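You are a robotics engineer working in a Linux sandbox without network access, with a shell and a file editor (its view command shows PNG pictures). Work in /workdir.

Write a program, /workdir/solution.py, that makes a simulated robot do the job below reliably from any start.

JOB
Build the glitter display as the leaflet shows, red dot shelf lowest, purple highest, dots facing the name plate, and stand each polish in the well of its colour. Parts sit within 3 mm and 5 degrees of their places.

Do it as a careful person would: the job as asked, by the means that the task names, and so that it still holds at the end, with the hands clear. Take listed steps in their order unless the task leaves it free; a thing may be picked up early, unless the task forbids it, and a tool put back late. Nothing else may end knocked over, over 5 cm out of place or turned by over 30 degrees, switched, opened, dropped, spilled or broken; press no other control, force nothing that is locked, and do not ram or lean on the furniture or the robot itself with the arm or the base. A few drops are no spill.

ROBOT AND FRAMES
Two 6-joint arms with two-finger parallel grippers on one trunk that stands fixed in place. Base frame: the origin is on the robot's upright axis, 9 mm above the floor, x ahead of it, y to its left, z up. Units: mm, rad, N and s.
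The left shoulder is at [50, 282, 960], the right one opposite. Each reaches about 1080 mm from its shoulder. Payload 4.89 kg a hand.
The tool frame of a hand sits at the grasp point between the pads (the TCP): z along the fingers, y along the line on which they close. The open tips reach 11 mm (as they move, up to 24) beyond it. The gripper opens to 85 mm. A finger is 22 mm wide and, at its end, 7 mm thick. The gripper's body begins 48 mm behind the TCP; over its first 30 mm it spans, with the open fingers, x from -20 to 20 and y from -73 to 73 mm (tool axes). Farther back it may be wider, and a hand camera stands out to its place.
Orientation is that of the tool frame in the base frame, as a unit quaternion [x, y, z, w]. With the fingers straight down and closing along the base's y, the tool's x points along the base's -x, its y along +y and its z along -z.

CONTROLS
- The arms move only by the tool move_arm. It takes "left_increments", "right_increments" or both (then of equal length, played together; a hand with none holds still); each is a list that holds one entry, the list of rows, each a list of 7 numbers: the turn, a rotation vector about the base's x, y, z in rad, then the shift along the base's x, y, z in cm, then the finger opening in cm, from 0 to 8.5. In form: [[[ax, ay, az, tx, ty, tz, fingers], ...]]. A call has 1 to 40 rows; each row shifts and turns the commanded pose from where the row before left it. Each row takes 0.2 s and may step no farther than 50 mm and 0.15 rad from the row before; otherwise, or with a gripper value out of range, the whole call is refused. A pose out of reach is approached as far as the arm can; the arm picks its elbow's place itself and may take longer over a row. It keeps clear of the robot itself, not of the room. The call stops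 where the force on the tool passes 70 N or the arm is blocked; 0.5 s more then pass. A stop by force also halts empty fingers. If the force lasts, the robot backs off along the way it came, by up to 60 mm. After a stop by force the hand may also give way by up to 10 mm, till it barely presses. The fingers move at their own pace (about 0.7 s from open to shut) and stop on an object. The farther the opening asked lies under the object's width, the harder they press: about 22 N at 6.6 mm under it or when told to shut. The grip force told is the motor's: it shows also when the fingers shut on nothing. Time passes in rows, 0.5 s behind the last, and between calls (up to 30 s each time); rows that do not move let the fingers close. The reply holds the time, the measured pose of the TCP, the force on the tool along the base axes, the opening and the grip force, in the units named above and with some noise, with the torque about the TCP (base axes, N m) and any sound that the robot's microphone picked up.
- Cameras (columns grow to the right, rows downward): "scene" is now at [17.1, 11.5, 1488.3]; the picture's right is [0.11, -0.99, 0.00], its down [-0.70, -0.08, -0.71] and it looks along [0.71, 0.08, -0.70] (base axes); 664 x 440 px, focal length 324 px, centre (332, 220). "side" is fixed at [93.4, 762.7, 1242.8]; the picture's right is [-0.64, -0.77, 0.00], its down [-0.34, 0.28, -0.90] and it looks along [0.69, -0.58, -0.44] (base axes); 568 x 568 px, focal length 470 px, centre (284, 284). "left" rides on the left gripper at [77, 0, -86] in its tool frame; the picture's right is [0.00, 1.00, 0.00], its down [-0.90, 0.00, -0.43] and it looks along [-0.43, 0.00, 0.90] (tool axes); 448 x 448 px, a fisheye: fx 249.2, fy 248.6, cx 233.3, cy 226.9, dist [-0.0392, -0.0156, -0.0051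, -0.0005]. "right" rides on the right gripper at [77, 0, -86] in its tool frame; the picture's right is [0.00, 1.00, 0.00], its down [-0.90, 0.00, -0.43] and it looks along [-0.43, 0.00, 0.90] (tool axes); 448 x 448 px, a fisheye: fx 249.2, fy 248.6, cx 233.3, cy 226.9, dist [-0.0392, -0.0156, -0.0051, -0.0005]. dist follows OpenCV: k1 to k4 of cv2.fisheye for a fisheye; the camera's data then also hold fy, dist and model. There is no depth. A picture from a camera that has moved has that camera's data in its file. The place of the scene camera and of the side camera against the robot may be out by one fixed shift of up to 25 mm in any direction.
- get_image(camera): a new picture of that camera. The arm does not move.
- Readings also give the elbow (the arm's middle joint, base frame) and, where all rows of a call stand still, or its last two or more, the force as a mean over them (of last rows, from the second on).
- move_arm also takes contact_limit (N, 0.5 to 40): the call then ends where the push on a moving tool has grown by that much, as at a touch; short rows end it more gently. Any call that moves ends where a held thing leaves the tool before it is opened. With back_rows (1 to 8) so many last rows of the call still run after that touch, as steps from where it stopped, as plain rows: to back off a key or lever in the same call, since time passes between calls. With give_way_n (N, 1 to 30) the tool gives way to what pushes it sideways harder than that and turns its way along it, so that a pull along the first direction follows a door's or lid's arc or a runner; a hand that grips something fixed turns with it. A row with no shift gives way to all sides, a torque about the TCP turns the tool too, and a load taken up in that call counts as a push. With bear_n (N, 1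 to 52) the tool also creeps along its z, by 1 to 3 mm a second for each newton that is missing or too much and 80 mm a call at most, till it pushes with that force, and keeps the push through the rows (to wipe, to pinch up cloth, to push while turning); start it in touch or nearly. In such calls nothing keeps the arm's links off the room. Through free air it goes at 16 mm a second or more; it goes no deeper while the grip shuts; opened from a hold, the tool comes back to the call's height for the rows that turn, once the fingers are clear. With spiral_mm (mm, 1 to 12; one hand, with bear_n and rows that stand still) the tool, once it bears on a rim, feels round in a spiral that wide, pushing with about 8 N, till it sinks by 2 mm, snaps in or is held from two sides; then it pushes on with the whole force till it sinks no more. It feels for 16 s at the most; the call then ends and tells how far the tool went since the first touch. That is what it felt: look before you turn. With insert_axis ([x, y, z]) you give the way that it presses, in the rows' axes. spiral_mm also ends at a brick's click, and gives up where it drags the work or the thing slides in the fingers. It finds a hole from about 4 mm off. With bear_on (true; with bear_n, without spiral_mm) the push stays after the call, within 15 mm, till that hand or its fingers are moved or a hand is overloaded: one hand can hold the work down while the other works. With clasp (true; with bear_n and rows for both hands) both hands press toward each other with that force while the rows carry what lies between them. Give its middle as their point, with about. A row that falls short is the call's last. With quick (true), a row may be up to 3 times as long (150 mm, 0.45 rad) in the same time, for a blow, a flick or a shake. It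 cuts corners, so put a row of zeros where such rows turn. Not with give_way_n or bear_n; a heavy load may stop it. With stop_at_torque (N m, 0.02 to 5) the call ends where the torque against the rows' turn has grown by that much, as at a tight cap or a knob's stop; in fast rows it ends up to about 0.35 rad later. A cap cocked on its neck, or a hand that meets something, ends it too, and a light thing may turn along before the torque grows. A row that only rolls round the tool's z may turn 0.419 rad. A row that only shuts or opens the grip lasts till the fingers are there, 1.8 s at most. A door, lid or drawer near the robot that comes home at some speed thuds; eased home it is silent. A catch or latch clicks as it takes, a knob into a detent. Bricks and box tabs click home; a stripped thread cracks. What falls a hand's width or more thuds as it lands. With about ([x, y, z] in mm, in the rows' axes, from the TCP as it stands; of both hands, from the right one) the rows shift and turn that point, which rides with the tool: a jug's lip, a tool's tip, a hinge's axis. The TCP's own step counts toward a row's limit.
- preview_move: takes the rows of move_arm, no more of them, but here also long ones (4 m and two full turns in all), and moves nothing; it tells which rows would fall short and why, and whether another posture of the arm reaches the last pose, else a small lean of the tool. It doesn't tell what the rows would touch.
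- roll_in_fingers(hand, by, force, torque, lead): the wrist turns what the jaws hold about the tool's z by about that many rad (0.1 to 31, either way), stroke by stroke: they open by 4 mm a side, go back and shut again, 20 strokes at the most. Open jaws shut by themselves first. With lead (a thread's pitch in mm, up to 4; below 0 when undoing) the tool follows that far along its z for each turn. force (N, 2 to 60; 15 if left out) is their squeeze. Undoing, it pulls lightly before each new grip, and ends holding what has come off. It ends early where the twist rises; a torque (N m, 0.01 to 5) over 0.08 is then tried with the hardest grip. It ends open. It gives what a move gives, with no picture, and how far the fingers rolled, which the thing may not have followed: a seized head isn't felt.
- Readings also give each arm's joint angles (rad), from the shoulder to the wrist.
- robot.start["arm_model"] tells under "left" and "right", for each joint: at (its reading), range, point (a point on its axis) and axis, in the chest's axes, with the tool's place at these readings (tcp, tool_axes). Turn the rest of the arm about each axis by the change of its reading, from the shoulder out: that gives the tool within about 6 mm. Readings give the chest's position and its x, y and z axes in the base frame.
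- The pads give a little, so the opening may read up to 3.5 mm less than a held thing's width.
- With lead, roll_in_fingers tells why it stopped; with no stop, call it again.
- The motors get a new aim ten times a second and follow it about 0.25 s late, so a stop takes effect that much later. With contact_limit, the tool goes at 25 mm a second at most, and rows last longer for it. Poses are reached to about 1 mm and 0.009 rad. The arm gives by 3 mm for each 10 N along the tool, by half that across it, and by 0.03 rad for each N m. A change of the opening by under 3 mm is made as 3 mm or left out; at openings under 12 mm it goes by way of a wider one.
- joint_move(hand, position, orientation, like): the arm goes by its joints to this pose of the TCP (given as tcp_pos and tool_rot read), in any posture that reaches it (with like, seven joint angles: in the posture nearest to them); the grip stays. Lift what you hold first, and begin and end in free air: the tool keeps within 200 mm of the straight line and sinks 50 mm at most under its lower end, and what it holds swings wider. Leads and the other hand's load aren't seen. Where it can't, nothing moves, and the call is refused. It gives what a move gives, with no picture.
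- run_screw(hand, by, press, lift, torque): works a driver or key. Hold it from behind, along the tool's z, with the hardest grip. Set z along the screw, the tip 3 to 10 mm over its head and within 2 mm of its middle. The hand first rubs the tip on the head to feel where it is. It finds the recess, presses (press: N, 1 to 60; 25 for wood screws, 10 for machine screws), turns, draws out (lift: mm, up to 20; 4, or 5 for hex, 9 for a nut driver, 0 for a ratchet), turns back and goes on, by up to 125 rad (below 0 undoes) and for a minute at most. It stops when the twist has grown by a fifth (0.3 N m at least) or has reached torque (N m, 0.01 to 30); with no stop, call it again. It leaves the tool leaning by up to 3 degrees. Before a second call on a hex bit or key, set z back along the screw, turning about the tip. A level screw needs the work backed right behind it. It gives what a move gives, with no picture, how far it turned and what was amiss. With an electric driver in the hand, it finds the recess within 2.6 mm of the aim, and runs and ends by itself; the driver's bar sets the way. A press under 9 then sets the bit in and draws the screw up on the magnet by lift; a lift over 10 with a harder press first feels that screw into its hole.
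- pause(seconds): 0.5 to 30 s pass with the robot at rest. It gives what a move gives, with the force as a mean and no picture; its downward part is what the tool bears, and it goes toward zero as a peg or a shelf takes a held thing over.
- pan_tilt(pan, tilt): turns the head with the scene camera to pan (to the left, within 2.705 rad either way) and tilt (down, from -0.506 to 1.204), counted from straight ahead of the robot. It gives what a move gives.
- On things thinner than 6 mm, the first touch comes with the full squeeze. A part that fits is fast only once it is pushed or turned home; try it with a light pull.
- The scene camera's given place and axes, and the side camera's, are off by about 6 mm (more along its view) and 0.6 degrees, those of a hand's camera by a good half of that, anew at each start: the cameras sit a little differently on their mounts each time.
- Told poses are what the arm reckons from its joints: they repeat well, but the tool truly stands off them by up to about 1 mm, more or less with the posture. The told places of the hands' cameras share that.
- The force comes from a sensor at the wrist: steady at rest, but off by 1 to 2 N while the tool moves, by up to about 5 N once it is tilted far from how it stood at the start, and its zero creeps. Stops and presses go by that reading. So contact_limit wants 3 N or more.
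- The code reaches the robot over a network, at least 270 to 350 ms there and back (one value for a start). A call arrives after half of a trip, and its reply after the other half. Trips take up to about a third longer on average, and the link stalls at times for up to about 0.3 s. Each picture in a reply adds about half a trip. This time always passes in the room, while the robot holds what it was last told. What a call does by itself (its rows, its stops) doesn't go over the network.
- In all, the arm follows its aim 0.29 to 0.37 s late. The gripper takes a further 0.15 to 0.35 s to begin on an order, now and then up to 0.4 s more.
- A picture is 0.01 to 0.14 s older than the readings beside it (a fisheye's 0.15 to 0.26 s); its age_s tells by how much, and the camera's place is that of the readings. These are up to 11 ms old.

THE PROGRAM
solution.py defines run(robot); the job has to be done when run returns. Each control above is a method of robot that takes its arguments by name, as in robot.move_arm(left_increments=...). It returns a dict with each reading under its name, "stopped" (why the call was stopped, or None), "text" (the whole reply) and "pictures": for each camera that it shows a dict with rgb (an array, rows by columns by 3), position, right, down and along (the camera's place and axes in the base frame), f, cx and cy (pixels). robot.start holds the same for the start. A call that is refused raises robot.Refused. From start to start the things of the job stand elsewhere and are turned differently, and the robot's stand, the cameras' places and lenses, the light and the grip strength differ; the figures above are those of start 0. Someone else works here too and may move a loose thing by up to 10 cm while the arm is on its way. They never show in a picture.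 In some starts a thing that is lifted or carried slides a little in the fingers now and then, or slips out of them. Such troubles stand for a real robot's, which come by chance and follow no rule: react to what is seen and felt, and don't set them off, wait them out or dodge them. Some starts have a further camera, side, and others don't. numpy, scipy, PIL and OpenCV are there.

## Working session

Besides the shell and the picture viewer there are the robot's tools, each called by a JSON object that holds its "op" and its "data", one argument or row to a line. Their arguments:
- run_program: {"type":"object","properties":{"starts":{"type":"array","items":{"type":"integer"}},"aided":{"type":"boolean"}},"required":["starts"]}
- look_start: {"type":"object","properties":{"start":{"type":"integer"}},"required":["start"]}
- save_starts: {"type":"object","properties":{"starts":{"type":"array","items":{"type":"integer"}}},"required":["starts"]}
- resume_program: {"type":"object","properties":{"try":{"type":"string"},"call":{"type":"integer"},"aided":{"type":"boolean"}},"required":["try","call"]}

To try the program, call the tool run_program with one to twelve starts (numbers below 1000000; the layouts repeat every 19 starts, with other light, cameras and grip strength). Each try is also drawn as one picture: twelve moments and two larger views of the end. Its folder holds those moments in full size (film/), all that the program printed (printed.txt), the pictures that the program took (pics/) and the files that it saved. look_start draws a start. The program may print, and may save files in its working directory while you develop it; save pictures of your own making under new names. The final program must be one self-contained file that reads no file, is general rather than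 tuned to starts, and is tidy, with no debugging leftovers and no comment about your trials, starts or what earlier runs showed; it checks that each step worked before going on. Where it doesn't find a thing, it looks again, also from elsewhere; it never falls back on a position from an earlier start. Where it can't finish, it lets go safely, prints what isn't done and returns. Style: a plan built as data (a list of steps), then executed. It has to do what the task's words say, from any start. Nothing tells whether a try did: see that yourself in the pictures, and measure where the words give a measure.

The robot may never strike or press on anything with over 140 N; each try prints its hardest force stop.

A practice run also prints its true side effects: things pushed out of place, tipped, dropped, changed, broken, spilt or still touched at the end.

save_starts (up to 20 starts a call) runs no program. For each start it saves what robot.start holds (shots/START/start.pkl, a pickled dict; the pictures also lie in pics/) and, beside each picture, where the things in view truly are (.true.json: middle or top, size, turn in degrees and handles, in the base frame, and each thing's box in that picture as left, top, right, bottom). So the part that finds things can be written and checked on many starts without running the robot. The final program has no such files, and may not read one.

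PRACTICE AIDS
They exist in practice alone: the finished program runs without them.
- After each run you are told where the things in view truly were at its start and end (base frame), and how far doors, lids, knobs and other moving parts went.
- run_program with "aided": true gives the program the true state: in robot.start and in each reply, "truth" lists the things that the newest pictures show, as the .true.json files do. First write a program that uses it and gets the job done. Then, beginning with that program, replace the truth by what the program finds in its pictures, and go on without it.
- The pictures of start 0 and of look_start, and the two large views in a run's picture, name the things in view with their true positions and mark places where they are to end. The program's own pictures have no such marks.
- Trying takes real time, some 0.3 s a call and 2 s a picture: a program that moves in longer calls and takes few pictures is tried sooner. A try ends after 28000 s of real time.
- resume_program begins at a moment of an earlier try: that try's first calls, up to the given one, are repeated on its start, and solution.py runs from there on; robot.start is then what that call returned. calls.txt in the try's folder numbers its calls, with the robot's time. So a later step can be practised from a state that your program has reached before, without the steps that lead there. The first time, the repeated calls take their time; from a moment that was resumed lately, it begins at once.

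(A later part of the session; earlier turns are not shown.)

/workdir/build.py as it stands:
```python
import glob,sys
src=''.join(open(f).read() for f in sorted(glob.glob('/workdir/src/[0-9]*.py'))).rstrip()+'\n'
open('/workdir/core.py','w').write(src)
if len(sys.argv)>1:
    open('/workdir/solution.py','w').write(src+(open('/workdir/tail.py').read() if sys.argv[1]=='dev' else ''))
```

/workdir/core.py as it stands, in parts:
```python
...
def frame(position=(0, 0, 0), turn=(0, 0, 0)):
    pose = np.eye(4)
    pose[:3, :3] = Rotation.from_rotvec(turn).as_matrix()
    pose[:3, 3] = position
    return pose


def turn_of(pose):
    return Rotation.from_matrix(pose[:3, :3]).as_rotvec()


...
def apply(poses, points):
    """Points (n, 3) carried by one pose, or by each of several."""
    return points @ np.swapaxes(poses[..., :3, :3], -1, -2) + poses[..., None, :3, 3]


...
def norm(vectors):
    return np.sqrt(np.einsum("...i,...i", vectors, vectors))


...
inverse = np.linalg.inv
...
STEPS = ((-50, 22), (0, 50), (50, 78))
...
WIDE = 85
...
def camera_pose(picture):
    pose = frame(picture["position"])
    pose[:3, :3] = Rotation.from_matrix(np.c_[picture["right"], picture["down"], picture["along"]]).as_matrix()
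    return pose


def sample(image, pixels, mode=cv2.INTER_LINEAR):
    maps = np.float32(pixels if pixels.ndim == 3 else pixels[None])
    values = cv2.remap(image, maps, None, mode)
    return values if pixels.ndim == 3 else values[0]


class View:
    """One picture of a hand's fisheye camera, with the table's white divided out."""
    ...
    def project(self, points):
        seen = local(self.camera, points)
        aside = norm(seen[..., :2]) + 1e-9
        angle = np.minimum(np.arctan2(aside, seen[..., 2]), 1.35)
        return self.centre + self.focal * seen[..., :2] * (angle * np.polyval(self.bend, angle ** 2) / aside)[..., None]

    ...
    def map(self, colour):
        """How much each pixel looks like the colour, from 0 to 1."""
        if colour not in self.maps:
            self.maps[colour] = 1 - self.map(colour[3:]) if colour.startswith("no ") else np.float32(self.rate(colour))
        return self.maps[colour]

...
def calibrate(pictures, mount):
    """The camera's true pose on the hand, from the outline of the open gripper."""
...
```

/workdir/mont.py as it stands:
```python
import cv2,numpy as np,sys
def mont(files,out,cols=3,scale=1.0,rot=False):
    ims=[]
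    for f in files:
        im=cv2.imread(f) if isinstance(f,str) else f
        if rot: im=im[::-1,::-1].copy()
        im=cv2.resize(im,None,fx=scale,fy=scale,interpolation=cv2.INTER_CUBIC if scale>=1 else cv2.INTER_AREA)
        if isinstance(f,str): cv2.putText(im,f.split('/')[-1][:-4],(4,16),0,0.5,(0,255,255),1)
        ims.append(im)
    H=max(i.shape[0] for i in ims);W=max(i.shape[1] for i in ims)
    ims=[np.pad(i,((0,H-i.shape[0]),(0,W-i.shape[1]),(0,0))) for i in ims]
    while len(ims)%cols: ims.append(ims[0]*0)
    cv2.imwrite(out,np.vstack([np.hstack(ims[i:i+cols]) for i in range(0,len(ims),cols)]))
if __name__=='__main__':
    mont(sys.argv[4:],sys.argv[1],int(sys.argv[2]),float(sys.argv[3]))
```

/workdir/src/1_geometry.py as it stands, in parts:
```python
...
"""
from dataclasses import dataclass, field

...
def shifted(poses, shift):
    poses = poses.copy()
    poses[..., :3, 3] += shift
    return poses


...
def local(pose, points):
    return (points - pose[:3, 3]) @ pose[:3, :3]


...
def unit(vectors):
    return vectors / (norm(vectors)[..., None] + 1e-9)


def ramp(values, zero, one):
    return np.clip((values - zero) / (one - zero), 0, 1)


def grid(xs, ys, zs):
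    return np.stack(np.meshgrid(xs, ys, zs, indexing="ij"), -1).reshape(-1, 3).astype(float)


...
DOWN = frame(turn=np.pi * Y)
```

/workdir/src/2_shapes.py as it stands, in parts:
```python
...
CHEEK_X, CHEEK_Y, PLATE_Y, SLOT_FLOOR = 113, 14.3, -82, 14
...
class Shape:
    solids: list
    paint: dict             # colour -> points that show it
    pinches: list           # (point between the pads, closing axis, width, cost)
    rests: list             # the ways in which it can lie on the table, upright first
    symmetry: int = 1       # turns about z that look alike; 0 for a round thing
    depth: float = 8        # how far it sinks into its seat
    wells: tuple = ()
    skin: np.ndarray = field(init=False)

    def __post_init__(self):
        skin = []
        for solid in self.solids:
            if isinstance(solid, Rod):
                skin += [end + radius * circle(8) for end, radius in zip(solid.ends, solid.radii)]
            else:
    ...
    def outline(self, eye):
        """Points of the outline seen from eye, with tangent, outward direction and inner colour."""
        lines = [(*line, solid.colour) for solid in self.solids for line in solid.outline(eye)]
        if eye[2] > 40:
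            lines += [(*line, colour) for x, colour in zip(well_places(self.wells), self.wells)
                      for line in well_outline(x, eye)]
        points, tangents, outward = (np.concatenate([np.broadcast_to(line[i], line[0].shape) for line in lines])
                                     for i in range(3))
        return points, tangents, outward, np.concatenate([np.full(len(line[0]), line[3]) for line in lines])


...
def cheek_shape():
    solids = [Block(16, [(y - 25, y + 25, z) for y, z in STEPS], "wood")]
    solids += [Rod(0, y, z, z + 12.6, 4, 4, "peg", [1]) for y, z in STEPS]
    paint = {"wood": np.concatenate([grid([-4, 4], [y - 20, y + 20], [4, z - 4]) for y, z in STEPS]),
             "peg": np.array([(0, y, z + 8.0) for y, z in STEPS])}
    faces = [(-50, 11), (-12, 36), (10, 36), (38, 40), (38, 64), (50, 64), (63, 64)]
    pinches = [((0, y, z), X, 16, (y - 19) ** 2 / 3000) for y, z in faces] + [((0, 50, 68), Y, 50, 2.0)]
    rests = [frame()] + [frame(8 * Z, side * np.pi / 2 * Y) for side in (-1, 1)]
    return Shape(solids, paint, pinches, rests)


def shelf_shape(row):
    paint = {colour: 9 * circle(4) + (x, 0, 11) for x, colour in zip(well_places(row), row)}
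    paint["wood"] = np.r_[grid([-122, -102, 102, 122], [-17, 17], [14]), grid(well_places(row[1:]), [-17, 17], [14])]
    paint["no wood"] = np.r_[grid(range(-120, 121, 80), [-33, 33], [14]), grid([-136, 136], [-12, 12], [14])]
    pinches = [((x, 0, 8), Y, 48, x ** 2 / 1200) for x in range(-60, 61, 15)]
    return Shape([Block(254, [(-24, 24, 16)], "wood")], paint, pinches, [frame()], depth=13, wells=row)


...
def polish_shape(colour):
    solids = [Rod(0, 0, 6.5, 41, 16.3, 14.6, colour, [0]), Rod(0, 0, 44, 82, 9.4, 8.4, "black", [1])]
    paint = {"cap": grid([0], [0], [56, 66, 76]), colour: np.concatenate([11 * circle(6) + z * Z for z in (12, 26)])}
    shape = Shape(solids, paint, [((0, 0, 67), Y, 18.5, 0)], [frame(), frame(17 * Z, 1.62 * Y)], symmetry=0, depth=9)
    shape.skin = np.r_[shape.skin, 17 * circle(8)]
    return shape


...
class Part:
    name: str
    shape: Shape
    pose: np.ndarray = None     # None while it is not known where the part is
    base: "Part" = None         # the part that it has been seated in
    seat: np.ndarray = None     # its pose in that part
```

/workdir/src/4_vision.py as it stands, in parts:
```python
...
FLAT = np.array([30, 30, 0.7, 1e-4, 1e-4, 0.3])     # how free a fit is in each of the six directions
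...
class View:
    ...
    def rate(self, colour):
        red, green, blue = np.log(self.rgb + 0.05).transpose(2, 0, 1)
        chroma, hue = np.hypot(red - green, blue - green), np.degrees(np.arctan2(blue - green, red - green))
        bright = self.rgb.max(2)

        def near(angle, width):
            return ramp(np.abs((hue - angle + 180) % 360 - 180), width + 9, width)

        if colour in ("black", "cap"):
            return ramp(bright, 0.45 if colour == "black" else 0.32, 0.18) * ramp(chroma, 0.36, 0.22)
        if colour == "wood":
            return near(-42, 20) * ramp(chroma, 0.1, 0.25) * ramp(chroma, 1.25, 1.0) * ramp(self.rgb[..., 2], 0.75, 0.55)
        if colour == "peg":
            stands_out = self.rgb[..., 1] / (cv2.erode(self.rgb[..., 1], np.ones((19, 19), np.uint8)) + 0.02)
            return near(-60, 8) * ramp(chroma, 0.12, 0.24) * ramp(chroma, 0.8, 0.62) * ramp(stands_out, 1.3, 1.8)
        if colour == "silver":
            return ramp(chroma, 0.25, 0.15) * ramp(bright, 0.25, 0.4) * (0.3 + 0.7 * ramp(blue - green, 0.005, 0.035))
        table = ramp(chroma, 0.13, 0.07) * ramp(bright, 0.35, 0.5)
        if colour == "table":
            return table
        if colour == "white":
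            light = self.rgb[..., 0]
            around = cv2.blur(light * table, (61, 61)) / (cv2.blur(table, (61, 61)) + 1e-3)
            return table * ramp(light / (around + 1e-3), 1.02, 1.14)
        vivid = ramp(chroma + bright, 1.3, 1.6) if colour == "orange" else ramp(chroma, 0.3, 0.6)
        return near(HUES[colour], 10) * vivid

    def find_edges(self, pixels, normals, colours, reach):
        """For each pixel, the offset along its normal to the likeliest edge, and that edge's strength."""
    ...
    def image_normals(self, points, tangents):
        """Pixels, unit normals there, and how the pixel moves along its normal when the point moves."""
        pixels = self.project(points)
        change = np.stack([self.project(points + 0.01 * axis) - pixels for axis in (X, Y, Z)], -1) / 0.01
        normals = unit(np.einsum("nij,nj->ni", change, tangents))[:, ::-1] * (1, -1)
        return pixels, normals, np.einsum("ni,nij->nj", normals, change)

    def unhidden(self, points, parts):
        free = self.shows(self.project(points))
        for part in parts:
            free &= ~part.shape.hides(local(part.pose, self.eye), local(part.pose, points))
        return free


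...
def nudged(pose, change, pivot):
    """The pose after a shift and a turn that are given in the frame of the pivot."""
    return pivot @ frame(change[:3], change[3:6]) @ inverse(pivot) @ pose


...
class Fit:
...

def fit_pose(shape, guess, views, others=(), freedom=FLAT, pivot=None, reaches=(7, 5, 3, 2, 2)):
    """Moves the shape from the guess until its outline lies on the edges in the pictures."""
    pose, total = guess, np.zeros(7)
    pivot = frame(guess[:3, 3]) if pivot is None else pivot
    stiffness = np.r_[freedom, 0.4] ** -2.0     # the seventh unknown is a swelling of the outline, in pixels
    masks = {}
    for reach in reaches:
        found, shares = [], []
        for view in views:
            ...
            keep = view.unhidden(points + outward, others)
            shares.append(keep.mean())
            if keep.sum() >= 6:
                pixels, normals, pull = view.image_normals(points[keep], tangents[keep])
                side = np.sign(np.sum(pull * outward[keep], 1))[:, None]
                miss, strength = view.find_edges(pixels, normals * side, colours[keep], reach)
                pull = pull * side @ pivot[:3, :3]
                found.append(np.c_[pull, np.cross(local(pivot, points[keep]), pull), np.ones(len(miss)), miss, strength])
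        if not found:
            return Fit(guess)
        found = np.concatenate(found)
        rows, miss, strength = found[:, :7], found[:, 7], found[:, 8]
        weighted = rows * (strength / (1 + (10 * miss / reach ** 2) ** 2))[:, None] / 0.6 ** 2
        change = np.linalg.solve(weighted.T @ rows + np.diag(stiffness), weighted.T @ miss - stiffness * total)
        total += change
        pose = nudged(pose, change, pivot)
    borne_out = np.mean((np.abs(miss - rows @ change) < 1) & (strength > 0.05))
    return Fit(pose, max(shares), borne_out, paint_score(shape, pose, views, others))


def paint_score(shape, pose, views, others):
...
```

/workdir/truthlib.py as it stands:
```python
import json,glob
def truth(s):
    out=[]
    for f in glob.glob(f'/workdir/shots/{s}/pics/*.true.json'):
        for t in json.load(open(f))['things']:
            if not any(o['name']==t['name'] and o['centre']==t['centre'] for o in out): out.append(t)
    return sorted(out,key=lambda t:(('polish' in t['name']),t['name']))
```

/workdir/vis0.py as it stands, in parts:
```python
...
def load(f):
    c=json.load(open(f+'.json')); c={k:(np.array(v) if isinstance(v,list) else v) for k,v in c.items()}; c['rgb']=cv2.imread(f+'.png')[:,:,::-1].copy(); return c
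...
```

```bash
cd /workdir && python3 t_det.py 4 10 13 18 2>&1 | cut -c1-150
```

```text
== 4 table 733.0 725 1.9
plinth      1.6 0.1 [-1.2, -0.1, 1.4, -179.7] 0.97 1.00 | [-1.2, -0.1, 1.4, 0.3] 0.97 1.00 | [-1.2, -0.1, 1.4, 0.3] 0.97 1.00 | [-1.2, -0.1, 1.4, -179
red dot     2.1 0.2 [-0.8, -1.0, 0.3, -0.5] 0.92 1.00 | [-0.7, -1.2, 0.0, 0.6] 0.78 1.00 | [-0.7, -1.1, -0.2, -10.2] 0.38 0.76 | [-0.6, -0.9, -0.0, -1
gold dot    2.3 0.1 [-0.8, -1.0, -0.1, -0.2] 0.94 0.99 | [-0.8, -1.0, -0.0, -0.2] 0.94 0.99 | [-0.8, -1.0, -0.0, -0.2] 0.93 0.99 | [-0.9, -6.1, 0.3, -
purple dot  2.1 0.1  0.95 0.99 |  0.95 0.99 |  0.36 0.80 |  0.30 0.69
cheek       1.7 0.1 [-1.8, -0.5, 0.7, 0.2] 0.95 0.99 | [-0.8, -0.5, 0.3, 0.0] 0.96 0.98 | 903 0.19 0.70 | 902 0.15 0.51
red glit    0.7 0.1 [-1.2, 0.2, -2.6] 0.86 0.94 | 21 0.20 0.27
silver glit 0.1 0.1 [-0.9, -0.2, -0.8] 0.61 0.75 | 148 0.70 0.09 | 1099 0.11 0.31
navy glit   0.1 0.0 [-1.0, -1.0, 1.0] 0.62 0.81
gold glit   0.1 0.1 [-0.5, -0.1, -1.4] 0.66 0.90 | 18 0.21 0.28
green glit  0.1 0.1 [-0.3, 0.1, 1.3] 0.65 0.89 | 15 0.33 0.40
pink glit   0.1 0.1 [-1.1, -1.0, 0.5] 0.78 0.82 | 565 0.17 0.12
black glit  0.1 0.1 [-1.1, -0.2, -0.4] 0.70 0.79 | 162 0.66 0.00 | 83 0.42 0.00
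purple glit 0.1 0.1 [-0.6, -0.7, -0.5] 0.73 0.88
orange glit 0.1 0.2 [-1.4, 0.3, -0.5] 0.72 0.87 | 400 0.13 0.25 | 408 0.11 0.22
teal glit   0.1 0.2 [-3.1, -0.3, -1.2] 0.77 0.99 | [-1.7, -0.4, 0.3] 0.77 0.98 | [-1.1, -0.6, 1.6] 0.72 0.97
plate       0.7 0.2 [-0.5, -0.7, 0.8, 179.8] 0.77 0.99 | 19 0.54 0.84 | 18 0.48 0.83 | 34 0.41 0.77
== 10 table 737.0 735 1.7
plinth      1.3 0.1 [-0.6, -1.5, 2.4, 179.7] 0.99 1.00 | [-0.6, -1.5, 2.4, -0.3] 0.99 1.00 | [-0.6, -1.5, 2.4, -0.3] 0.99 1.00 | [-0.6, -1.5, 2.4, 179
red dot     1.9 0.1 [-0.7, -1.3, 0.8, 0.3] 0.93 1.00 | [-0.7, -1.3, 0.7, 0.3] 0.92 1.00 | [-0.5, -2.1, 0.6, 2.9] 0.57 0.99 | [-0.6, -1.2, 0.4, -11.0] 
gold dot    2.3 0.1 [-1.0, -1.8, 0.5, -0.5] 0.91 1.00 | [-1.0, -1.8, 0.5, -0.5] 0.91 1.00 | [-1.0, -1.8, 0.6, -0.6] 0.90 1.00 | [-0.0, 2.8, 1.6, -12.8
purple dot  2.0 0.1  0.94 0.99 |  0.87 0.99 |  0.83 0.99 |  0.30 0.71
cheek       1.9 0.2 [-0.8, -0.5, 1.3, 0.0] 0.90 0.97 | [-1.7, -0.8, 2.5, 0.3] 0.83 0.96 | [-0.7, -0.7, 2.0, 179.6] 0.44 0.60 | 20 0.40 0.64
red glit    0.8 0.1 [-2.0, -0.8, -1.9] 0.75 0.99 | [-1.1, -0.9, -1.5] 0.73 0.99 | [-0.4, -0.8, 1.9] 0.72 0.98
silver glit 0.3 0.1 [-0.9, -0.5, 0.9] 0.57 0.82 | 1068 0.11 0.34 | 1090 0.13 0.18
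navy glit   0.3 0.0 [-0.7, -0.4, 0.3] 0.70 0.88
gold glit   0.3 0.1 [-0.5, -0.2, 0.8] 0.66 0.92 | 19 0.21 0.28 | 17 0.19 0.31
green glit  0.3 0.1 [-0.7, -0.2, 1.5] 0.68 0.84
pink glit   0.3 0.1 [-1.5, -2.1, 1.5] 0.72 0.82 | 382 0.16 0.00
black glit  0.3 0.1 [-1.3, -0.7, 0.1] 0.71 0.87 | 360 0.45 0.38 | 192 0.30 0.00
purple glit 0.3 0.1 [-1.2, -0.9, 0.7] 0.72 0.85
orange glit 0.3 0.1 [-0.7, -0.5, 2.1] 0.69 0.75
teal glit   0.3 0.1 [-1.2, -0.6, 0.0] 0.66 0.82
plate       0.8 0.2 [-1.2, -1.6, 1.0, 179.7] 0.71 0.99 | 22 0.47 0.82 | 19 0.43 0.83 | 431 0.28 0.68
== 13 table 733.0 725 1.7
plinth      1.5 0.1 [-1.2, 0.4, 1.3, -179.6] 0.99 1.00 | [-1.2, 0.4, 1.3, 0.4] 0.99 1.00 | 27 0.49 0.78 | 27 0.49 0.78
red dot     2.0 0.1 [-1.3, -0.2, 0.6, -0.4] 0.91 0.99 | [-1.3, -0.2, 0.6, -0.4] 0.91 0.99 | [-1.3, 0.3, 0.5, -2.9] 0.64 0.98 | [-1.1, 0.4, 0.2, 8.5] 0
gold dot    2.1 0.1 [-1.4, -0.8, 0.6, 0.1] 0.90 1.00 | [-1.4, -0.8, 0.6, 0.1] 0.90 1.00 | [-1.4, -0.8, 0.5, 0.1] 0.90 1.00 | [-0.9, 2.0, 1.1, -9.2] 0.
purple dot  1.6 0.1  0.96 0.98 |  0.96 0.98 |  0.58 0.98 |  0.35 0.67
cheek       1.5 0.2 1152 0.16 0.80 | 1134 0.17 0.70 | 1151 0.12 0.86 | 1129 0.12 0.78
red glit    0.6 0.1 [-0.8, 0.4, -1.1] 0.76 0.93 | [-1.5, 3.4, -0.0] 0.75 0.90
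silver glit 0.1 0.1 [-1.2, -0.1, 0.2] 0.57 0.79 | 1027 0.14 0.32 | 1110 0.14 0.00
navy glit   0.1 0.0 [-1.3, 0.0, -0.0] 0.65 0.81
gold glit   0.1 0.1 [-1.2, 0.4, 0.9] 0.73 0.91 | 20 0.21 0.28 | 1446 0.03 0.00
green glit  0.1 0.0 [-0.6, -0.1, -0.4] 0.72 0.82
pink glit   0.1 0.1 [-0.9, -0.0, 0.3] 0.77 0.95 | [-3.4, 2.5, -0.7] 0.54 0.95 | 19 0.21 0.27
black glit  0.1 0.2 [-2.0, -0.2, -1.3] 0.76 0.85 | [-2.0, -0.2, -0.7] 0.74 0.86 | 730 0.22 0.43
purple glit 0.1 0.1 [-1.1, 0.4, -0.0] 0.65 0.91
orange glit 0.1 0.2 [-1.1, -0.1, 0.4] 0.72 0.91 | [-10.7, -5.9, 2.1] 0.38 0.66 | 16 0.30 0.51
teal glit   0.1 0.2 [-0.7, -0.2, 1.0] 0.80 0.98 | [-1.9, -0.2, 0.9] 0.75 1.00 | [-10.5, 6.2, 1.5] 0.43 0.75
plate       0.7 0.2 [-1.0, 0.9, 0.8, 179.9] 0.72 0.98 | [-1.3, -11.4, 0.8, -179.7] 0.49 0.86 | [-0.7, 13.8, 0.7, -179.9] 0.44 0.87 | 273 0.29 0.64
== 18 table 750.0 745 1.8
plinth      1.2 0.1 [-1.7, -1.0, 0.2, -0.2] 0.97 0.97 | [-1.7, -1.0, 0.2, 179.8] 0.97 0.97 | [-1.7, -1.0, 0.2, 179.8] 0.97 0.97 | [-1.7, -1.0, 0.2, -0
red dot     2.0 0.1 [-1.1, -1.7, -0.4, -0.3] 0.93 0.99 | [-1.1, -1.6, -0.4, -0.4] 0.92 0.99 | [-1.0, -1.2, -0.8, -5.5] 0.45 0.86 | [-1.1, -1.1, -0.9, 
gold dot    2.1 0.1 [-0.7, -0.5, 0.0, -0.1] 0.86 0.99 | [-3.0, -0.9, 0.3, 5.7] 0.45 0.82 | [1.2, -0.8, 0.4, -7.1] 0.36 0.75 | 19 0.21 0.31
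purple dot  1.6 0.1  0.93 0.99 |  0.92 0.99 |  0.85 0.99 |  0.28 0.65
cheek       1.8 0.2 [-1.4, -0.8, 1.3, 0.2] 0.94 1.00 | [-0.7, -0.6, 0.6, -0.1] 0.87 1.00 | [-0.6, -0.5, 0.8, 179.9] 0.42 0.55 | 289 0.18 0.37
red glit    0.7 0.0 [-0.5, -0.4, -1.8] 0.72 0.88
silver glit 0.1 0.1 [-0.7, 0.4, 0.1] 0.57 0.79 | 200 0.72 0.27 | 1150 0.20 0.53
navy glit   0.1 0.0 [-0.9, -0.7, -0.6] 0.70 0.80
gold glit   0.1 0.1 [-0.7, -0.5, -1.1] 0.66 0.93 | 17 0.20 0.32
green glit  0.1 0.1 [-0.8, -0.6, -1.0] 0.63 0.84
pink glit   0.1 0.1 [-0.8, 0.2, 0.4] 0.64 0.88 | 476 0.24 0.38
black glit  0.1 0.1 [-2.2, 0.3, 0.0] 0.56 0.77 | 92 0.47 0.29 | 60 0.46 0.00
purple glit 0.1 0.1 [-1.2, -1.0, 0.3] 0.71 0.87
orange glit 0.1 0.1 [-0.7, -0.4, -1.6] 0.70 0.82
teal glit   0.1 0.1 [-0.7, -0.5, -0.4] 0.63 0.80 | 748 0.37 0.13
plate       0.8 0.2 [-1.6, -0.0, 0.4, -0.2] 0.76 0.94 | [-6.3, 12.6, 0.3, -0.1] 0.52 0.83 | 21 0.44 0.79 | 391 0.31 0.63
```

View /workdir/start0/pics/000_scene.png

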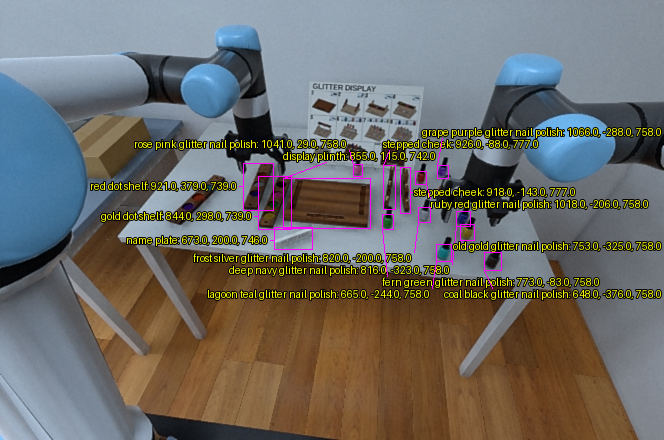

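```bash
cd /workdir && python3 -c "
import pickle,numpy as np
st=pickle.load(open('shots/0/start.pkl','rb'))
print([k for k in st])
import json
for h in ('left','right'):
    print(h, st['arm_model'][h])
from truthlib import truth
for t in truth(0): print({k:v for k,v in t.items() if k!='box'})
"
```

```text
['stopped', 'text', 't', 'left_tcp_pos', 'left_tool_rot', 'left_ft_force', 'left_wrist_torque', 'left_opening', 'left_grip_force', 'left_joint angles', 'left_elbow', 'right_tcp_pos', 'right_tool_rot', 'right_ft_force', 'right_wrist_torque', 'right_opening', 'right_grip_force', 'right_joint angles', 'right_elbow', 'chest position', 'chest axes', 'head pan, tilt', 'pictures', 'arm_model']
left {'at': [0.06964, 0.26459, 0.0, 1.58389, 1.84918, 1.57062, 0.06894], 'range': [[-2.96706, 2.96706], [-1.65806, 1.95477], [0.0, 0.0], [0.03491, 2.86234], [-1.15192, 4.76475], [-2.96706, 2.96706], [-3.05433, 3.05433]], 'point': [[60.0, 420.0, 0.0], [50.4, 282.3, 0.0], [50.4, 282.3, 0.0], [170.4, 405.3, 410.2], [546.4, 379.1, 302.8], [537.6, 252.4, 302.8], [637.4, 245.4, 202.9]], 'axis': [[0.0, 0.0, -1.0], [0.0696, 0.9976, 0.0], [0.0, 0.0, 0.0], [0.0696, 0.9976, 0.0], [-0.0696, -0.9976, 0.0], [0.9976, -0.0696, 0.0008], [-0.0008, 0.0003, 1.0]], 'slides': [False, False, False, False, False, False, False], 'tcp': [637.6, 245.3, 60.8], 'tool_axes': [[-1.0, 0.0007, -0.0008], [0.0007, 1.0, -0.0003], [0.0008, -0.0003, -1.0]]}
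right {'at': [0.15621, 0.02705, 0.0, 1.84761, 1.87501, 1.57045, 0.15603], 'range': [[-2.96706, 2.96706], [-1.65806, 1.95477], [0.0, 0.0], [0.03491, 2.86234], [-1.15192, 4.76475], [-2.96706, 2.96706], [-3.05433, 3.05433]], 'point': [[60.0, -420.0, 0.0], [38.5, -283.7, 0.0], [38.5, -283.7, 0.0], [70.3, -411.3, 424.8], [439.8, -353.1, 307.6], [420.0, -227.6, 307.6], [518.8, -212.0, 207.6]], 'axis': [[0.0, 0.0, 1.0], [-0.1556, 0.9878, 0.0], [0.0, 0.0, 0.0], [-0.1556, 0.9878, 0.0], [0.1556, -0.9878, 0.0], [-0.9878, -0.1556, -0.0004], [0.0003, 0.0004, -1.0]], 'slides': [False, False, False, False, False, False, False], 'tcp': [518.9, -212.0, 65.6], 'tool_axes': [[-1.0, -0.0003, -0.0003], [-0.0003, 1.0, 0.0004], [0.0003, 0.0004, -1.0]]}
{'name': 'display plinth', 'centre': [855.0, 115.0, 742.0], 'size': [274.0, 204.0, 22.0], 'yaw': -90.0, 'tilt': 0, 'foot_top_z': [731.0, 753.0]}
{'name': 'gold dot shelf', 'centre': [844.0, 298.0, 739.0], 'size': [254.0, 48.0, 16.0], 'yaw': -1.0, 'tilt': 0, 'foot_top_z': [731.0, 747.0]}
{'name': 'name plate', 'centre': [673.0, 200.0, 746.0], 'size': [120.0, 12.0, 30.0], 'yaw': 124.0, 'tilt': 0, 'foot_top_z': [731.0, 761.0]}
{'name': 'red dot shelf', 'centre': [921.0, 379.0, 739.0], 'size': [254.0, 48.0, 16.0], 'yaw': -178.0, 'tilt': 0, 'foot_top_z': [731.0, 747.0]}
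{'name': 'stepped cheek', 'centre': [926.0, -88.0, 777.0], 'size': [16.0, 150.0, 91.0], 'yaw': -97.0, 'tilt': 0, 'foot_top_z': [731.0, 822.0]}
{'name': 'stepped cheek', 'centre': [918.0, -143.0, 777.0], 'size': [16.0, 150.0, 91.0], 'yaw': -86.0, 'tilt': 0, 'foot_top_z': [731.0, 822.0]}
{'name': 'blaze orange glitter nail polish', 'centre': [939.0, -270.0, 758.0], 'size': [35.0, 35.0, 54.0], 'yaw': 73.0, 'tilt': 0, 'foot_top_z': [731.0, 785.0]}
{'name': 'coal black glitter nail polish', 'centre': [648.0, -376.0, 758.0], 'size': [35.0, 35.0, 54.0], 'yaw': -31.0, 'tilt': 0, 'foot_top_z': [731.0, 785.0]}
{'name': 'deep navy glitter nail polish', 'centre': [816.0, -323.0, 758.0], 'size': [35.0, 35.0, 54.0], 'yaw': -52.0, 'tilt': 0, 'foot_top_z': [731.0, 785.0]}
{'name': 'fern green glitter nail polish', 'centre': [773.0, -83.0, 758.0], 'size': [35.0, 35.0, 54.0], 'yaw': 140.0, 'tilt': 0, 'foot_top_z': [731.0, 785.0]}
{'name': 'frost silver glitter nail polish', 'centre': [820.0, -200.0, 758.0], 'size': [35.0, 35.0, 54.0], 'yaw': 138.0, 'tilt': 0, 'foot_top_z': [731.0, 785.0]}
{'name': 'grape purple glitter nail polish', 'centre': [1066.0, -288.0, 758.0], 'size': [35.0, 35.0, 54.0], 'yaw': -56.0, 'tilt': 0, 'foot_top_z': [731.0, 785.0]}
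{'name': 'lagoon teal glitter nail polish', 'centre': [665.0, -244.0, 758.0], 'size': [35.0, 35.0, 54.0], 'yaw': -19.0, 'tilt': 0, 'foot_top_z': [731.0, 785.0]}
{'name': 'old gold glitter nail polish', 'centre': [753.0, -325.0, 758.0], 'size': [35.0, 35.0, 54.0], 'yaw': -86.0, 'tilt': 0, 'foot_top_z': [731.0, 785.0]}
{'name': 'rose pink glitter nail polish', 'centre': [1041.0, 29.0, 758.0], 'size': [35.0, 35.0, 54.0], 'yaw': -2.0, 'tilt': 0, 'foot_top_z': [731.0, 785.0]}
{'name': 'ruby red glitter nail polish', 'centre': [1018.0, -206.0, 758.0], 'size': [35.0, 35.0, 54.0], 'yaw': 0.0, 'tilt': 0, 'foot_top_z': [731.0, 785.0]}
```

```bash
cd /workdir && cat > survey_views.py <<'E'
import pickle
from core import *
def survey_views(s):
    st=pickle.load(open(f'shots/{s}/start.pkl','rb')); pics=pickle.load(open(f'runs/005_start{s}/survey.pkl','rb')); views=[]
    for h in('left','right'):
        tool=frame(st[h+'_tcp_pos'],Rotation.from_quat(st[h+'_tool_rot']).as_rotvec()); M0=inverse(tool)@camera_pose(st['pictures'][h])
        ps=[p for k,p in pics if k==h]; M=calibrate(ps,M0)
        views+=[View(p,camera_pose(p)@inverse(M0),M,85) for p in ps]
    return views
E
python3 - <<'E'
from survey_views import *
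from truthlib import truth
from mont import mont
np.set_printoptions(suppress=True,precision=2,linewidth=200)
ims=[]
for s in (1,3,4,10,13,18):
    V=survey_views(s); T=[t for t in truth(s) if 'cheek' in t['name']]
    P=[frame([*t['centre'][:2],t['foot_top_z'][0]],np.radians(t['yaw'])*Z) for t in T]
    v=min(V,key=lambda v:norm(v.eye-P[0][:3,3]))
    pts=np.concatenate([apply(p,np.array([(0,y,z+9.) for y,z in STEPS])) for p in P])
    px=v.project(pts); rgb=sample(v.rgb,px); r,g,b=np.log(rgb+.05).T
    print(s,'hue',np.degrees(np.arctan2(b-g,r-g)).round(),'chroma',np.hypot(r-g,b-g),'peg',sample(v.map('peg'),px))
    c=px.mean(0).astype(int); c=np.clip(c,70,378)
    a=np.uint8(np.clip(v.rgb[...,::-1],0,1)**.7*255); m=np.uint8(255*np.stack([v.map('peg'),v.map('peg'),v.map('wood')],-1))
    ims.append(np.vstack([i[c[1]-70:c[1]+70,c[0]-70:c[0]+70] for i in (a,m)]))
mont(ims,'pics/a.png',6,1.6)
E
```

```text
1 hue [-58. -58. -61. -62. -60. -61.] chroma [0.39 0.44 0.38 0.48 0.38 0.4 ] peg [1. 1. 1. 1. 1. 1.]
3 hue [-58. -61. -61. -60. -60. -60.] chroma [0.39 0.46 0.36 0.47 0.41 0.39] peg [1. 1. 1. 1. 1. 1.]
4 hue [-60. -64. -64. -62. -62. -63.] chroma [0.36 0.48 0.38 0.47 0.43 0.38] peg [1. 1. 1. 1. 1. 1.]
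10 hue [-59. -64. -61. -62. -61. -60.] chroma [0.34 0.42 0.36 0.47 0.39 0.36] peg [1. 1. 1. 1. 1. 1.]
13 hue [-59. -61. -60. -63. -59. -60.] chroma [0.36 0.42 0.38 0.58 0.42 0.39] peg [1. 1. 1. 1. 1. 1.]
18 hue [-60. -62. -57. -62. -60. -61.] chroma [0.35 0.43 0.35 0.42 0.37 0.37] peg [1. 1. 1. 1. 1. 1.]
```

View /workdir/pics/a.png

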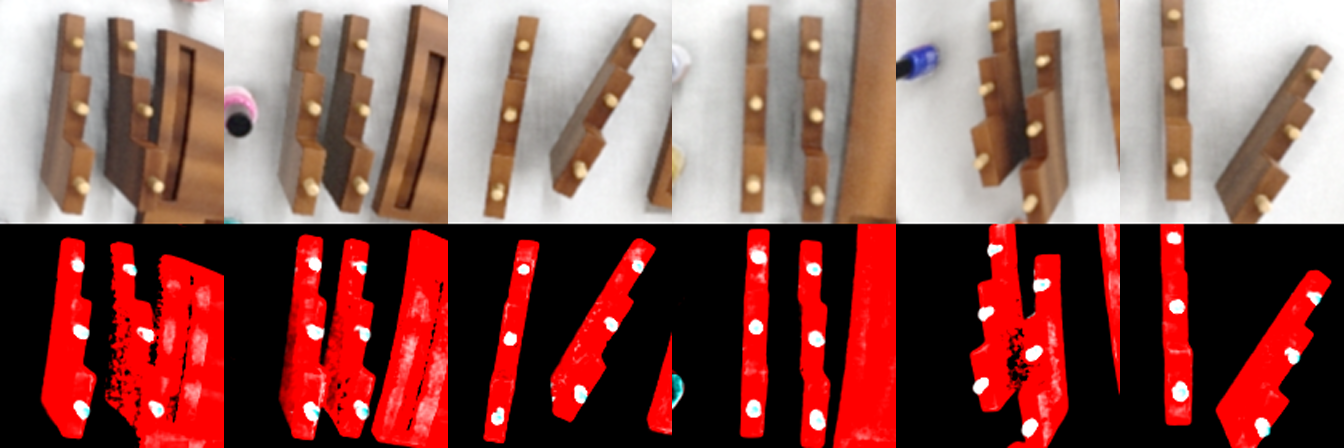

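```bash
cd /workdir && df -h . | tail -1 && ls runs/005_start1 runs/005_start1/pics | head -30 && python3 - <<'E'
import pickle,cv2,glob,numpy as np
from core import *
np.set_printoptions(suppress=True,precision=2,linewidth=200)
p=pickle.load(open('runs/005_start1/survey.pkl','rb'))
fs=sorted(glob.glob('runs/005_start1/pics/*left.png')); print(fs[:3],[np.array_equal(cv2.imread(f)[...,::-1],p[2][1]['rgb']) for f in fs])
D=[]
for s in range(39):
    st=pickle.load(open(f'shots/{s}/start.pkl','rb'))
    for h in('left','right'):
        tool=frame(st[h+'_tcp_pos'],Rotation.from_quat(st[h+'_tool_rot']).as_rotvec()); M0=inverse(tool)@camera_pose(st['pictures'][h])
        M=calibrate([st['pictures'][h]],M0); D.append(np.r_[M[:3,3]-M0[:3,3],np.degrees(turn_of(M@inverse(M0)))])
D=np.array(D); print(D.mean(0),np.median(D,0),D.std(0),np.abs(D).max(0))
E
```

```text
/dev/vda        252G  1.7G   80G   3% /
runs/005_start1:
calls.txt
film
film.png
pics
printed.txt
solution.py
survey.pkl

runs/005_start1/pics:
000_left.json
000_left.png
000_right.json
000_right.png
000_scene.json
000_scene.png
000_side.json
000_side.png
003_left.json
003_left.png
007_left.json
007_left.png
011_left.json
011_left.png
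014_left.json
014_left.png
018_left.json
018_left.png
022_right.json
022_right.png
['runs/005_start1/pics/000_left.png', 'runs/005_start1/pics/003_left.png', 'runs/005_start1/pics/007_left.png'] [False, True, False, False, False, False]
[-0.94  0.05 -0.5  -0.06  0.03 -0.07] [-0.82  0.2  -0.44 -0.04  0.04 -0.06] [2.67 1.96 3.76 0.19 0.25 0.24] [ 7.88  5.87 12.1   0.5   0.78  0.65]
```

```bash
cd /workdir && python3 - <<'E'
import re
def sub(f,a,b,n=1):
    s=open(f).read(); assert s.count(a)>=1,(f,a); open(f,'w').write(s.replace(a,b,n))
f='src/2_shapes.py'
sub(f,'''    depth: float = 8        # how far it sinks into its seat
''','''    lowest_hold: float = 11 # the fingers stay above this height
''')
sub(f,'''        """Points of the outline seen from eye, with tangent, outward direction and inner colour."""''','''        """Points of the outline seen from eye, with their tangents, outward directions and inner colours."""''')
sub(f,'''        return points, tangents, outward, np.concatenate([np.full(len(line[0]), line[3]) for line in lines])
''','''        colours = np.concatenate([np.full(len(line[0]), line[3]) for line in lines])
        shows = ~self.hides(eye, points + 0.6 * outward) | np.isin(colours, self.wells)
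        return points[shows], tangents[shows], outward[shows], colours[shows]
''')
sub(f,'''             "peg": np.array([(0, y, z + 8.0) for y, z in STEPS])}''','''             "peg": np.array([(0, y, z + 8.0) for y, z in STEPS]),
             "no peg": np.concatenate([grid([0], [y - 14, y + 14], [z + 8]) for y, z in STEPS])}''')
sub(f,'[frame()], depth=13, wells=row)','[frame()], lowest_hold=2.5, wells=row)')
sub(f,'symmetry=0, depth=9)','0, 48)')
sub(f,'''    base: "Part" = None         # the part that it has been seated in
    seat: np.ndarray = None     # its pose in that part
''','''    seat: np.ndarray = None     # its pose in the plinth, once it has been built in

    def distance(self, points):
        return self.shape.distance(local(self.pose, points))

    def hides(self, eye, points):
        return self.shape.hides(local(self.pose, eye), local(self.pose, points))
''')
sub(f,'''    pose: np.ndarray = None     # None while it is not known where the part is
''','''    pose: np.ndarray = None     # where it was seen last
    found: bool = False         # whether it is known to be there still
''')
f='src/1_geometry.py'
sub(f,'import dataclass, field','import dataclass, field, replace')
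f='src/4_vision.py'
sub(f,'''free &= ~part.shape.hides(local(part.pose, self.eye), local(part.pose, points))
        return free
''','''free &= ~part.hides(self.eye, points)
        return free

    def outline(self, group, others):
        """The visible outline of a group of parts, and what share of it is visible."""
        lines = []
        for index, part in enumerate(group):
            points, tangents, outward, colours = part.shape.outline(local(part.pose, self.eye))
            turn = part.pose[:3, :3].T
            lines.append((apply(part.pose, points), tangents @ turn, outward @ turn, colours, np.full(len(points), index)))
        points, tangents, outward, colours, owners = map(np.concatenate, zip(*lines))
        bare = np.all([(owners == i) | ~part.hides(self.eye, points + outward) for i, part in enumerate(group)], 0)
        shows = bare & self.unhidden(points + outward, others)
        return points[shows], tangents[shows], outward[shows], colours[shows], shows.sum() / max(bare.sum(), 1)
''')
s=open(f).read()
a=s.index('def fit_pose'); b=s.index('        if not found:')
s=s[:a]+'''def fit_pose(group, views, others=(), freedom=FLAT, pivot=None, reaches=(7, 5, 3, 2, 2)):
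    """Moves a group of parts as one until its outline lies on the edges in the pictures; fits its first part."""
    pose, total = group[0].pose, np.zeros(7)
    pivot = frame(pose[:3, 3]) if pivot is None else pivot
    stiffness = np.r_[freedom, 0.4] ** -2.0     # the seventh unknown is a swelling of the outline, in pixels
    for reach in reaches:
        found, shares = [], []
        moved = [replace(part, pose=pose @ inverse(group[0].pose) @ part.pose) for part in group]
        for view in views:
            points, tangents, outward, colours, share = view.outline(moved, others)
            shares.append(share)
            if len(points) >= 6:
                pixels, normals, pull = view.image_normals(points, tangents)
                side = np.sign(np.sum(pull * outward, 1))[:, None]
                miss, strength = view.find_edges(pixels, normals * side, colours, reach)
                pull = pull * side @ pivot[:3, :3]
                found.append(np.c_[pull, np.cross(local(pivot, points), pull), np.ones(len(miss)), miss, strength])
'''+s[b:]
s=s.replace('return Fit(guess)','return Fit(group[0].pose)').replace('paint_score(shape, pose, views, others))','paint_score(group[0].shape, pose, views, [*others, *moved[1:]]))')
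s=s.replace('''        if colour == "silver":''','''        if colour == "groove":
            filled = cv2.morphologyEx(red, cv2.MORPH_CLOSE, np.ones((7, 7), np.uint8))
            return ramp(filled - red, 0.05, 0.4)
        if colour == "silver":''')
open(f,'w').write(s)
E
cat > src/5_arm.py <<'E'
# ---------------------------------------------------------------------------------------------
# The arms
# ---------------------------------------------------------------------------------------------

UPPER_ARM, FOREARM, SIDESTEP, WRIST_LINK, HAND_LENGTH = 425, 392, 134, 100, 242
STRETCH_LIMIT, ROLL_LIMIT = 813, 2.95


class Trouble(Exception):
    """Something did not go as planned."""


def line(start, end, step=45):
    """Poses that lead straight from start to end, one for each row of a move."""
    turn, shift = turn_of(end @ inverse(start)), end[:3, 3] - start[:3, 3]
    count = int(np.ceil(max(norm(shift) / step, norm(turn) / 0.14, 1)))
    return [frame(start[:3, 3] + share * shift, share * turn) @ frame(turn=turn_of(start))
            for share in np.arange(1, count + 1) / count]


class Arm:
    def __init__(self, robot, name):
        self.robot, self.name = robot, name
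        self.root = np.add(robot.start["arm_model"][name]["point"][0], robot.start["chest position"])
        self.side = np.sign(self.root[1])
        self.home = shifted(DOWN, self.root + (420, 60 * self.side, 90))
        self.read(robot.start)
        self.aim, self.asked = self.tool, WIDE
        self.mount = self.told_mount = inverse(self.tool) @ camera_pose(robot.start["pictures"][name])
        self.load = self.held = None    # the part in the hand, and its pose in the tool frame

    def read(self, reply):
        self.tool = frame(reply[f"{self.name}_tcp_pos"], Rotation.from_quat(reply[f"{self.name}_tool_rot"]).as_rotvec())
        self.opening = reply[f"{self.name}_opening"]

    def wrist(self, poses):
        """For tool poses: the wrist's centre, the elbow's axis, the wrist link and the forearm's end from the root."""
        centre = poses[..., :3, 3] - HAND_LENGTH * poses[..., :3, 2]
        x, y, _ = np.moveaxis(centre - self.root, -1, 0)
        heading = np.arctan2(y, x) + self.side * np.arcsin(np.minimum(SIDESTEP / np.hypot(x, y), 1))
        hinge = np.stack([-np.sin(heading), np.cos(heading), 0 * heading], -1)
        link = unit(np.cross(poses[..., :3, 2], hinge))
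        return centre, hinge, link, centre - WRIST_LINK * link + self.side * SIDESTEP * hinge - self.root

    def stretch(self, poses):
        return norm(self.wrist(poses)[3])

    def roll(self, poses):
        link = self.wrist(poses)[2]
        return np.arctan2(np.sum(poses[..., :3, 1] * link, -1), -np.sum(poses[..., :3, 0] * link, -1))

    def link_balls(self, poses):
        """Centres of balls along the wrist and the forearm, for each tool pose."""
        centre, hinge, link, end = self.wrist(poses)
        span = np.minimum(norm(end), STRETCH_LIMIT)[:, None]
        angle = np.arccos(np.clip((span ** 2 + FOREARM ** 2 - UPPER_ARM ** 2) / (2 * span * FOREARM), -1, 1))
        to_elbow = np.sin(angle) * np.cross(unit(end), hinge) - np.cos(angle) * unit(end)
        balls = [centre - way * link for way in (-15, 50, 115)]
        balls += [self.root + end - self.side * way * hinge for way in (-20, 70, 150)]
        return np.stack(balls + [self.root + end + way * to_elbow for way in (60, 120, 180, 240)], 1)

    def sweep(self, start, end):
        """Poses from start to end that keep the arm within its reach and the last joint within its range."""
        rolls = self.roll(np.array([start, end]))
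        count = 2 + int(max(norm(end[:3, 3] - start[:3, 3]) / 40,
                            (norm(end[:3, 2] - start[:3, 2]) + abs(rolls[1] - rolls[0])) / 0.13))
        poses = np.linspace(start, end, count)
        poses[:, :3, 2] = unit(poses[:, :3, 2])
        poses = self.drawn_in(poses)
        link, roll = self.wrist(poses)[2], np.linspace(*rolls, count)[:, None]
        poses[:, :3, 0] = -np.cos(roll) * link - np.sin(roll) * np.cross(poses[:, :3, 2], link)
        poses[:, :3, 1] = np.cross(poses[:, :3, 2], poses[:, :3, 0])
        return poses

    def drawn_in(self, poses):
        """The poses, moved level towards the shoulder as far as is needed to reach them."""
        end = self.wrist(poses)[3]
        level = end * (1, 1, 0)
        excess = norm(level) - np.sqrt(STRETCH_LIMIT ** 2 - end[..., 2] ** 2)
        return shifted(poses, -unit(level) * np.maximum(excess, 0)[..., None])

    def send(self, poses, **options):
        rows = [[*turn_of(b @ inverse(a)).tolist(), *((b - a)[:3, 3] / 10).tolist(), self.asked / 10]
                for a, b in zip([self.aim, *poses], poses)]
        try:
            reply = self.robot.move_arm(**{f"{self.name}_increments": [rows]}, **options)
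        except self.robot.Refused as refusal:
            raise Trouble(f"a move was refused: {refusal}") from refusal
        self.read(reply)
        shift, turn = (poses[-1] - self.tool)[:3, 3], turn_of(poses[-1] @ inverse(self.tool))
        self.aim = self.tool if "bear_n" in options else nudged(
            self.tool, np.r_[np.where(abs(shift) < 1.5, shift, 0), np.where(abs(turn) < 0.012, turn, 0)],
            frame(self.tool[:3, 3]))
        return reply["stopped"]

    def follow(self, way, settle=0):
        """Moves through free air along the poses."""
        poses = [pose for a, b in zip([self.aim, *way], way) for pose in line(a, b)] + [way[-1]] * settle
        for first in range(0, len(poses), 40):
            stopped = self.send(poses[first:first + 40])
            if stopped:
                raise Trouble(f"the {self.name} arm stopped: {stopped}")
        if norm(self.tool[:3, 3] - way[-1][:3, 3]) > 5:
            raise Trouble(f"the {self.name} arm fell short")

    def feel(self, way, force):
        """Moves slowly along the poses until it meets something."""
        poses = [pose for a, b in zip([self.aim, *way], way) for pose in line(a, b, 8)]
        return self.send(poses, contact_limit=force)

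    def grip(self, opening):
        self.asked = opening
        self.send([self.aim])

    def picture(self):
        return self.robot.get_image(camera=self.name)["pictures"][self.name]

    def view(self, picture):
        return View(picture, camera_pose(picture) @ inverse(self.told_mount), self.mount, min(self.opening, WIDE))

    def look(self):
        return self.view(self.picture())


E
python3 build.py && python3 - <<'E'
from survey_views import *
from truthlib import truth
np.set_printoptions(suppress=True,precision=2,linewidth=200)
def groove(pose,views):
    cuts=[grid([x],np.linspace(-9,9,13)+PLATE_Y,[20]) for x in range(-50,51,20)]+[grid(np.linspace(-11,11,13)+x,[y],[20]) for x in(-113,113) for y in (72,78,84)]
    cuts=apply(pose,np.concatenate(cuts)).reshape(len(cuts),-1,3); out=[]
    for v in views:
        px=v.project(cuts); ok=v.shows(px).all(1); out+=list(sample(v.map('groove'),px).max(1)[ok])
    return np.mean(out)
for s in (1,3,4,10,13,18):
    V=survey_views(s); t=truth(s)[0]; P=frame([*t['centre'][:2],t['foot_top_z'][0]],np.radians(t['yaw'])*Z)
    vs=sorted(V,key=lambda v:norm(v.eye-P[:3,3]))[:4]
    print(s,groove(P,vs),groove(P@frame(turn=np.pi*Z),vs))
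E
```

```text
1 0.77893764 0.0029713204
3 0.5745846 0.029839305
4 0.6912077 0.00010223
10 0.6449023 0.0007612407
13 0.6933877 0.003715548
18 0.67703235 0.03356329
```

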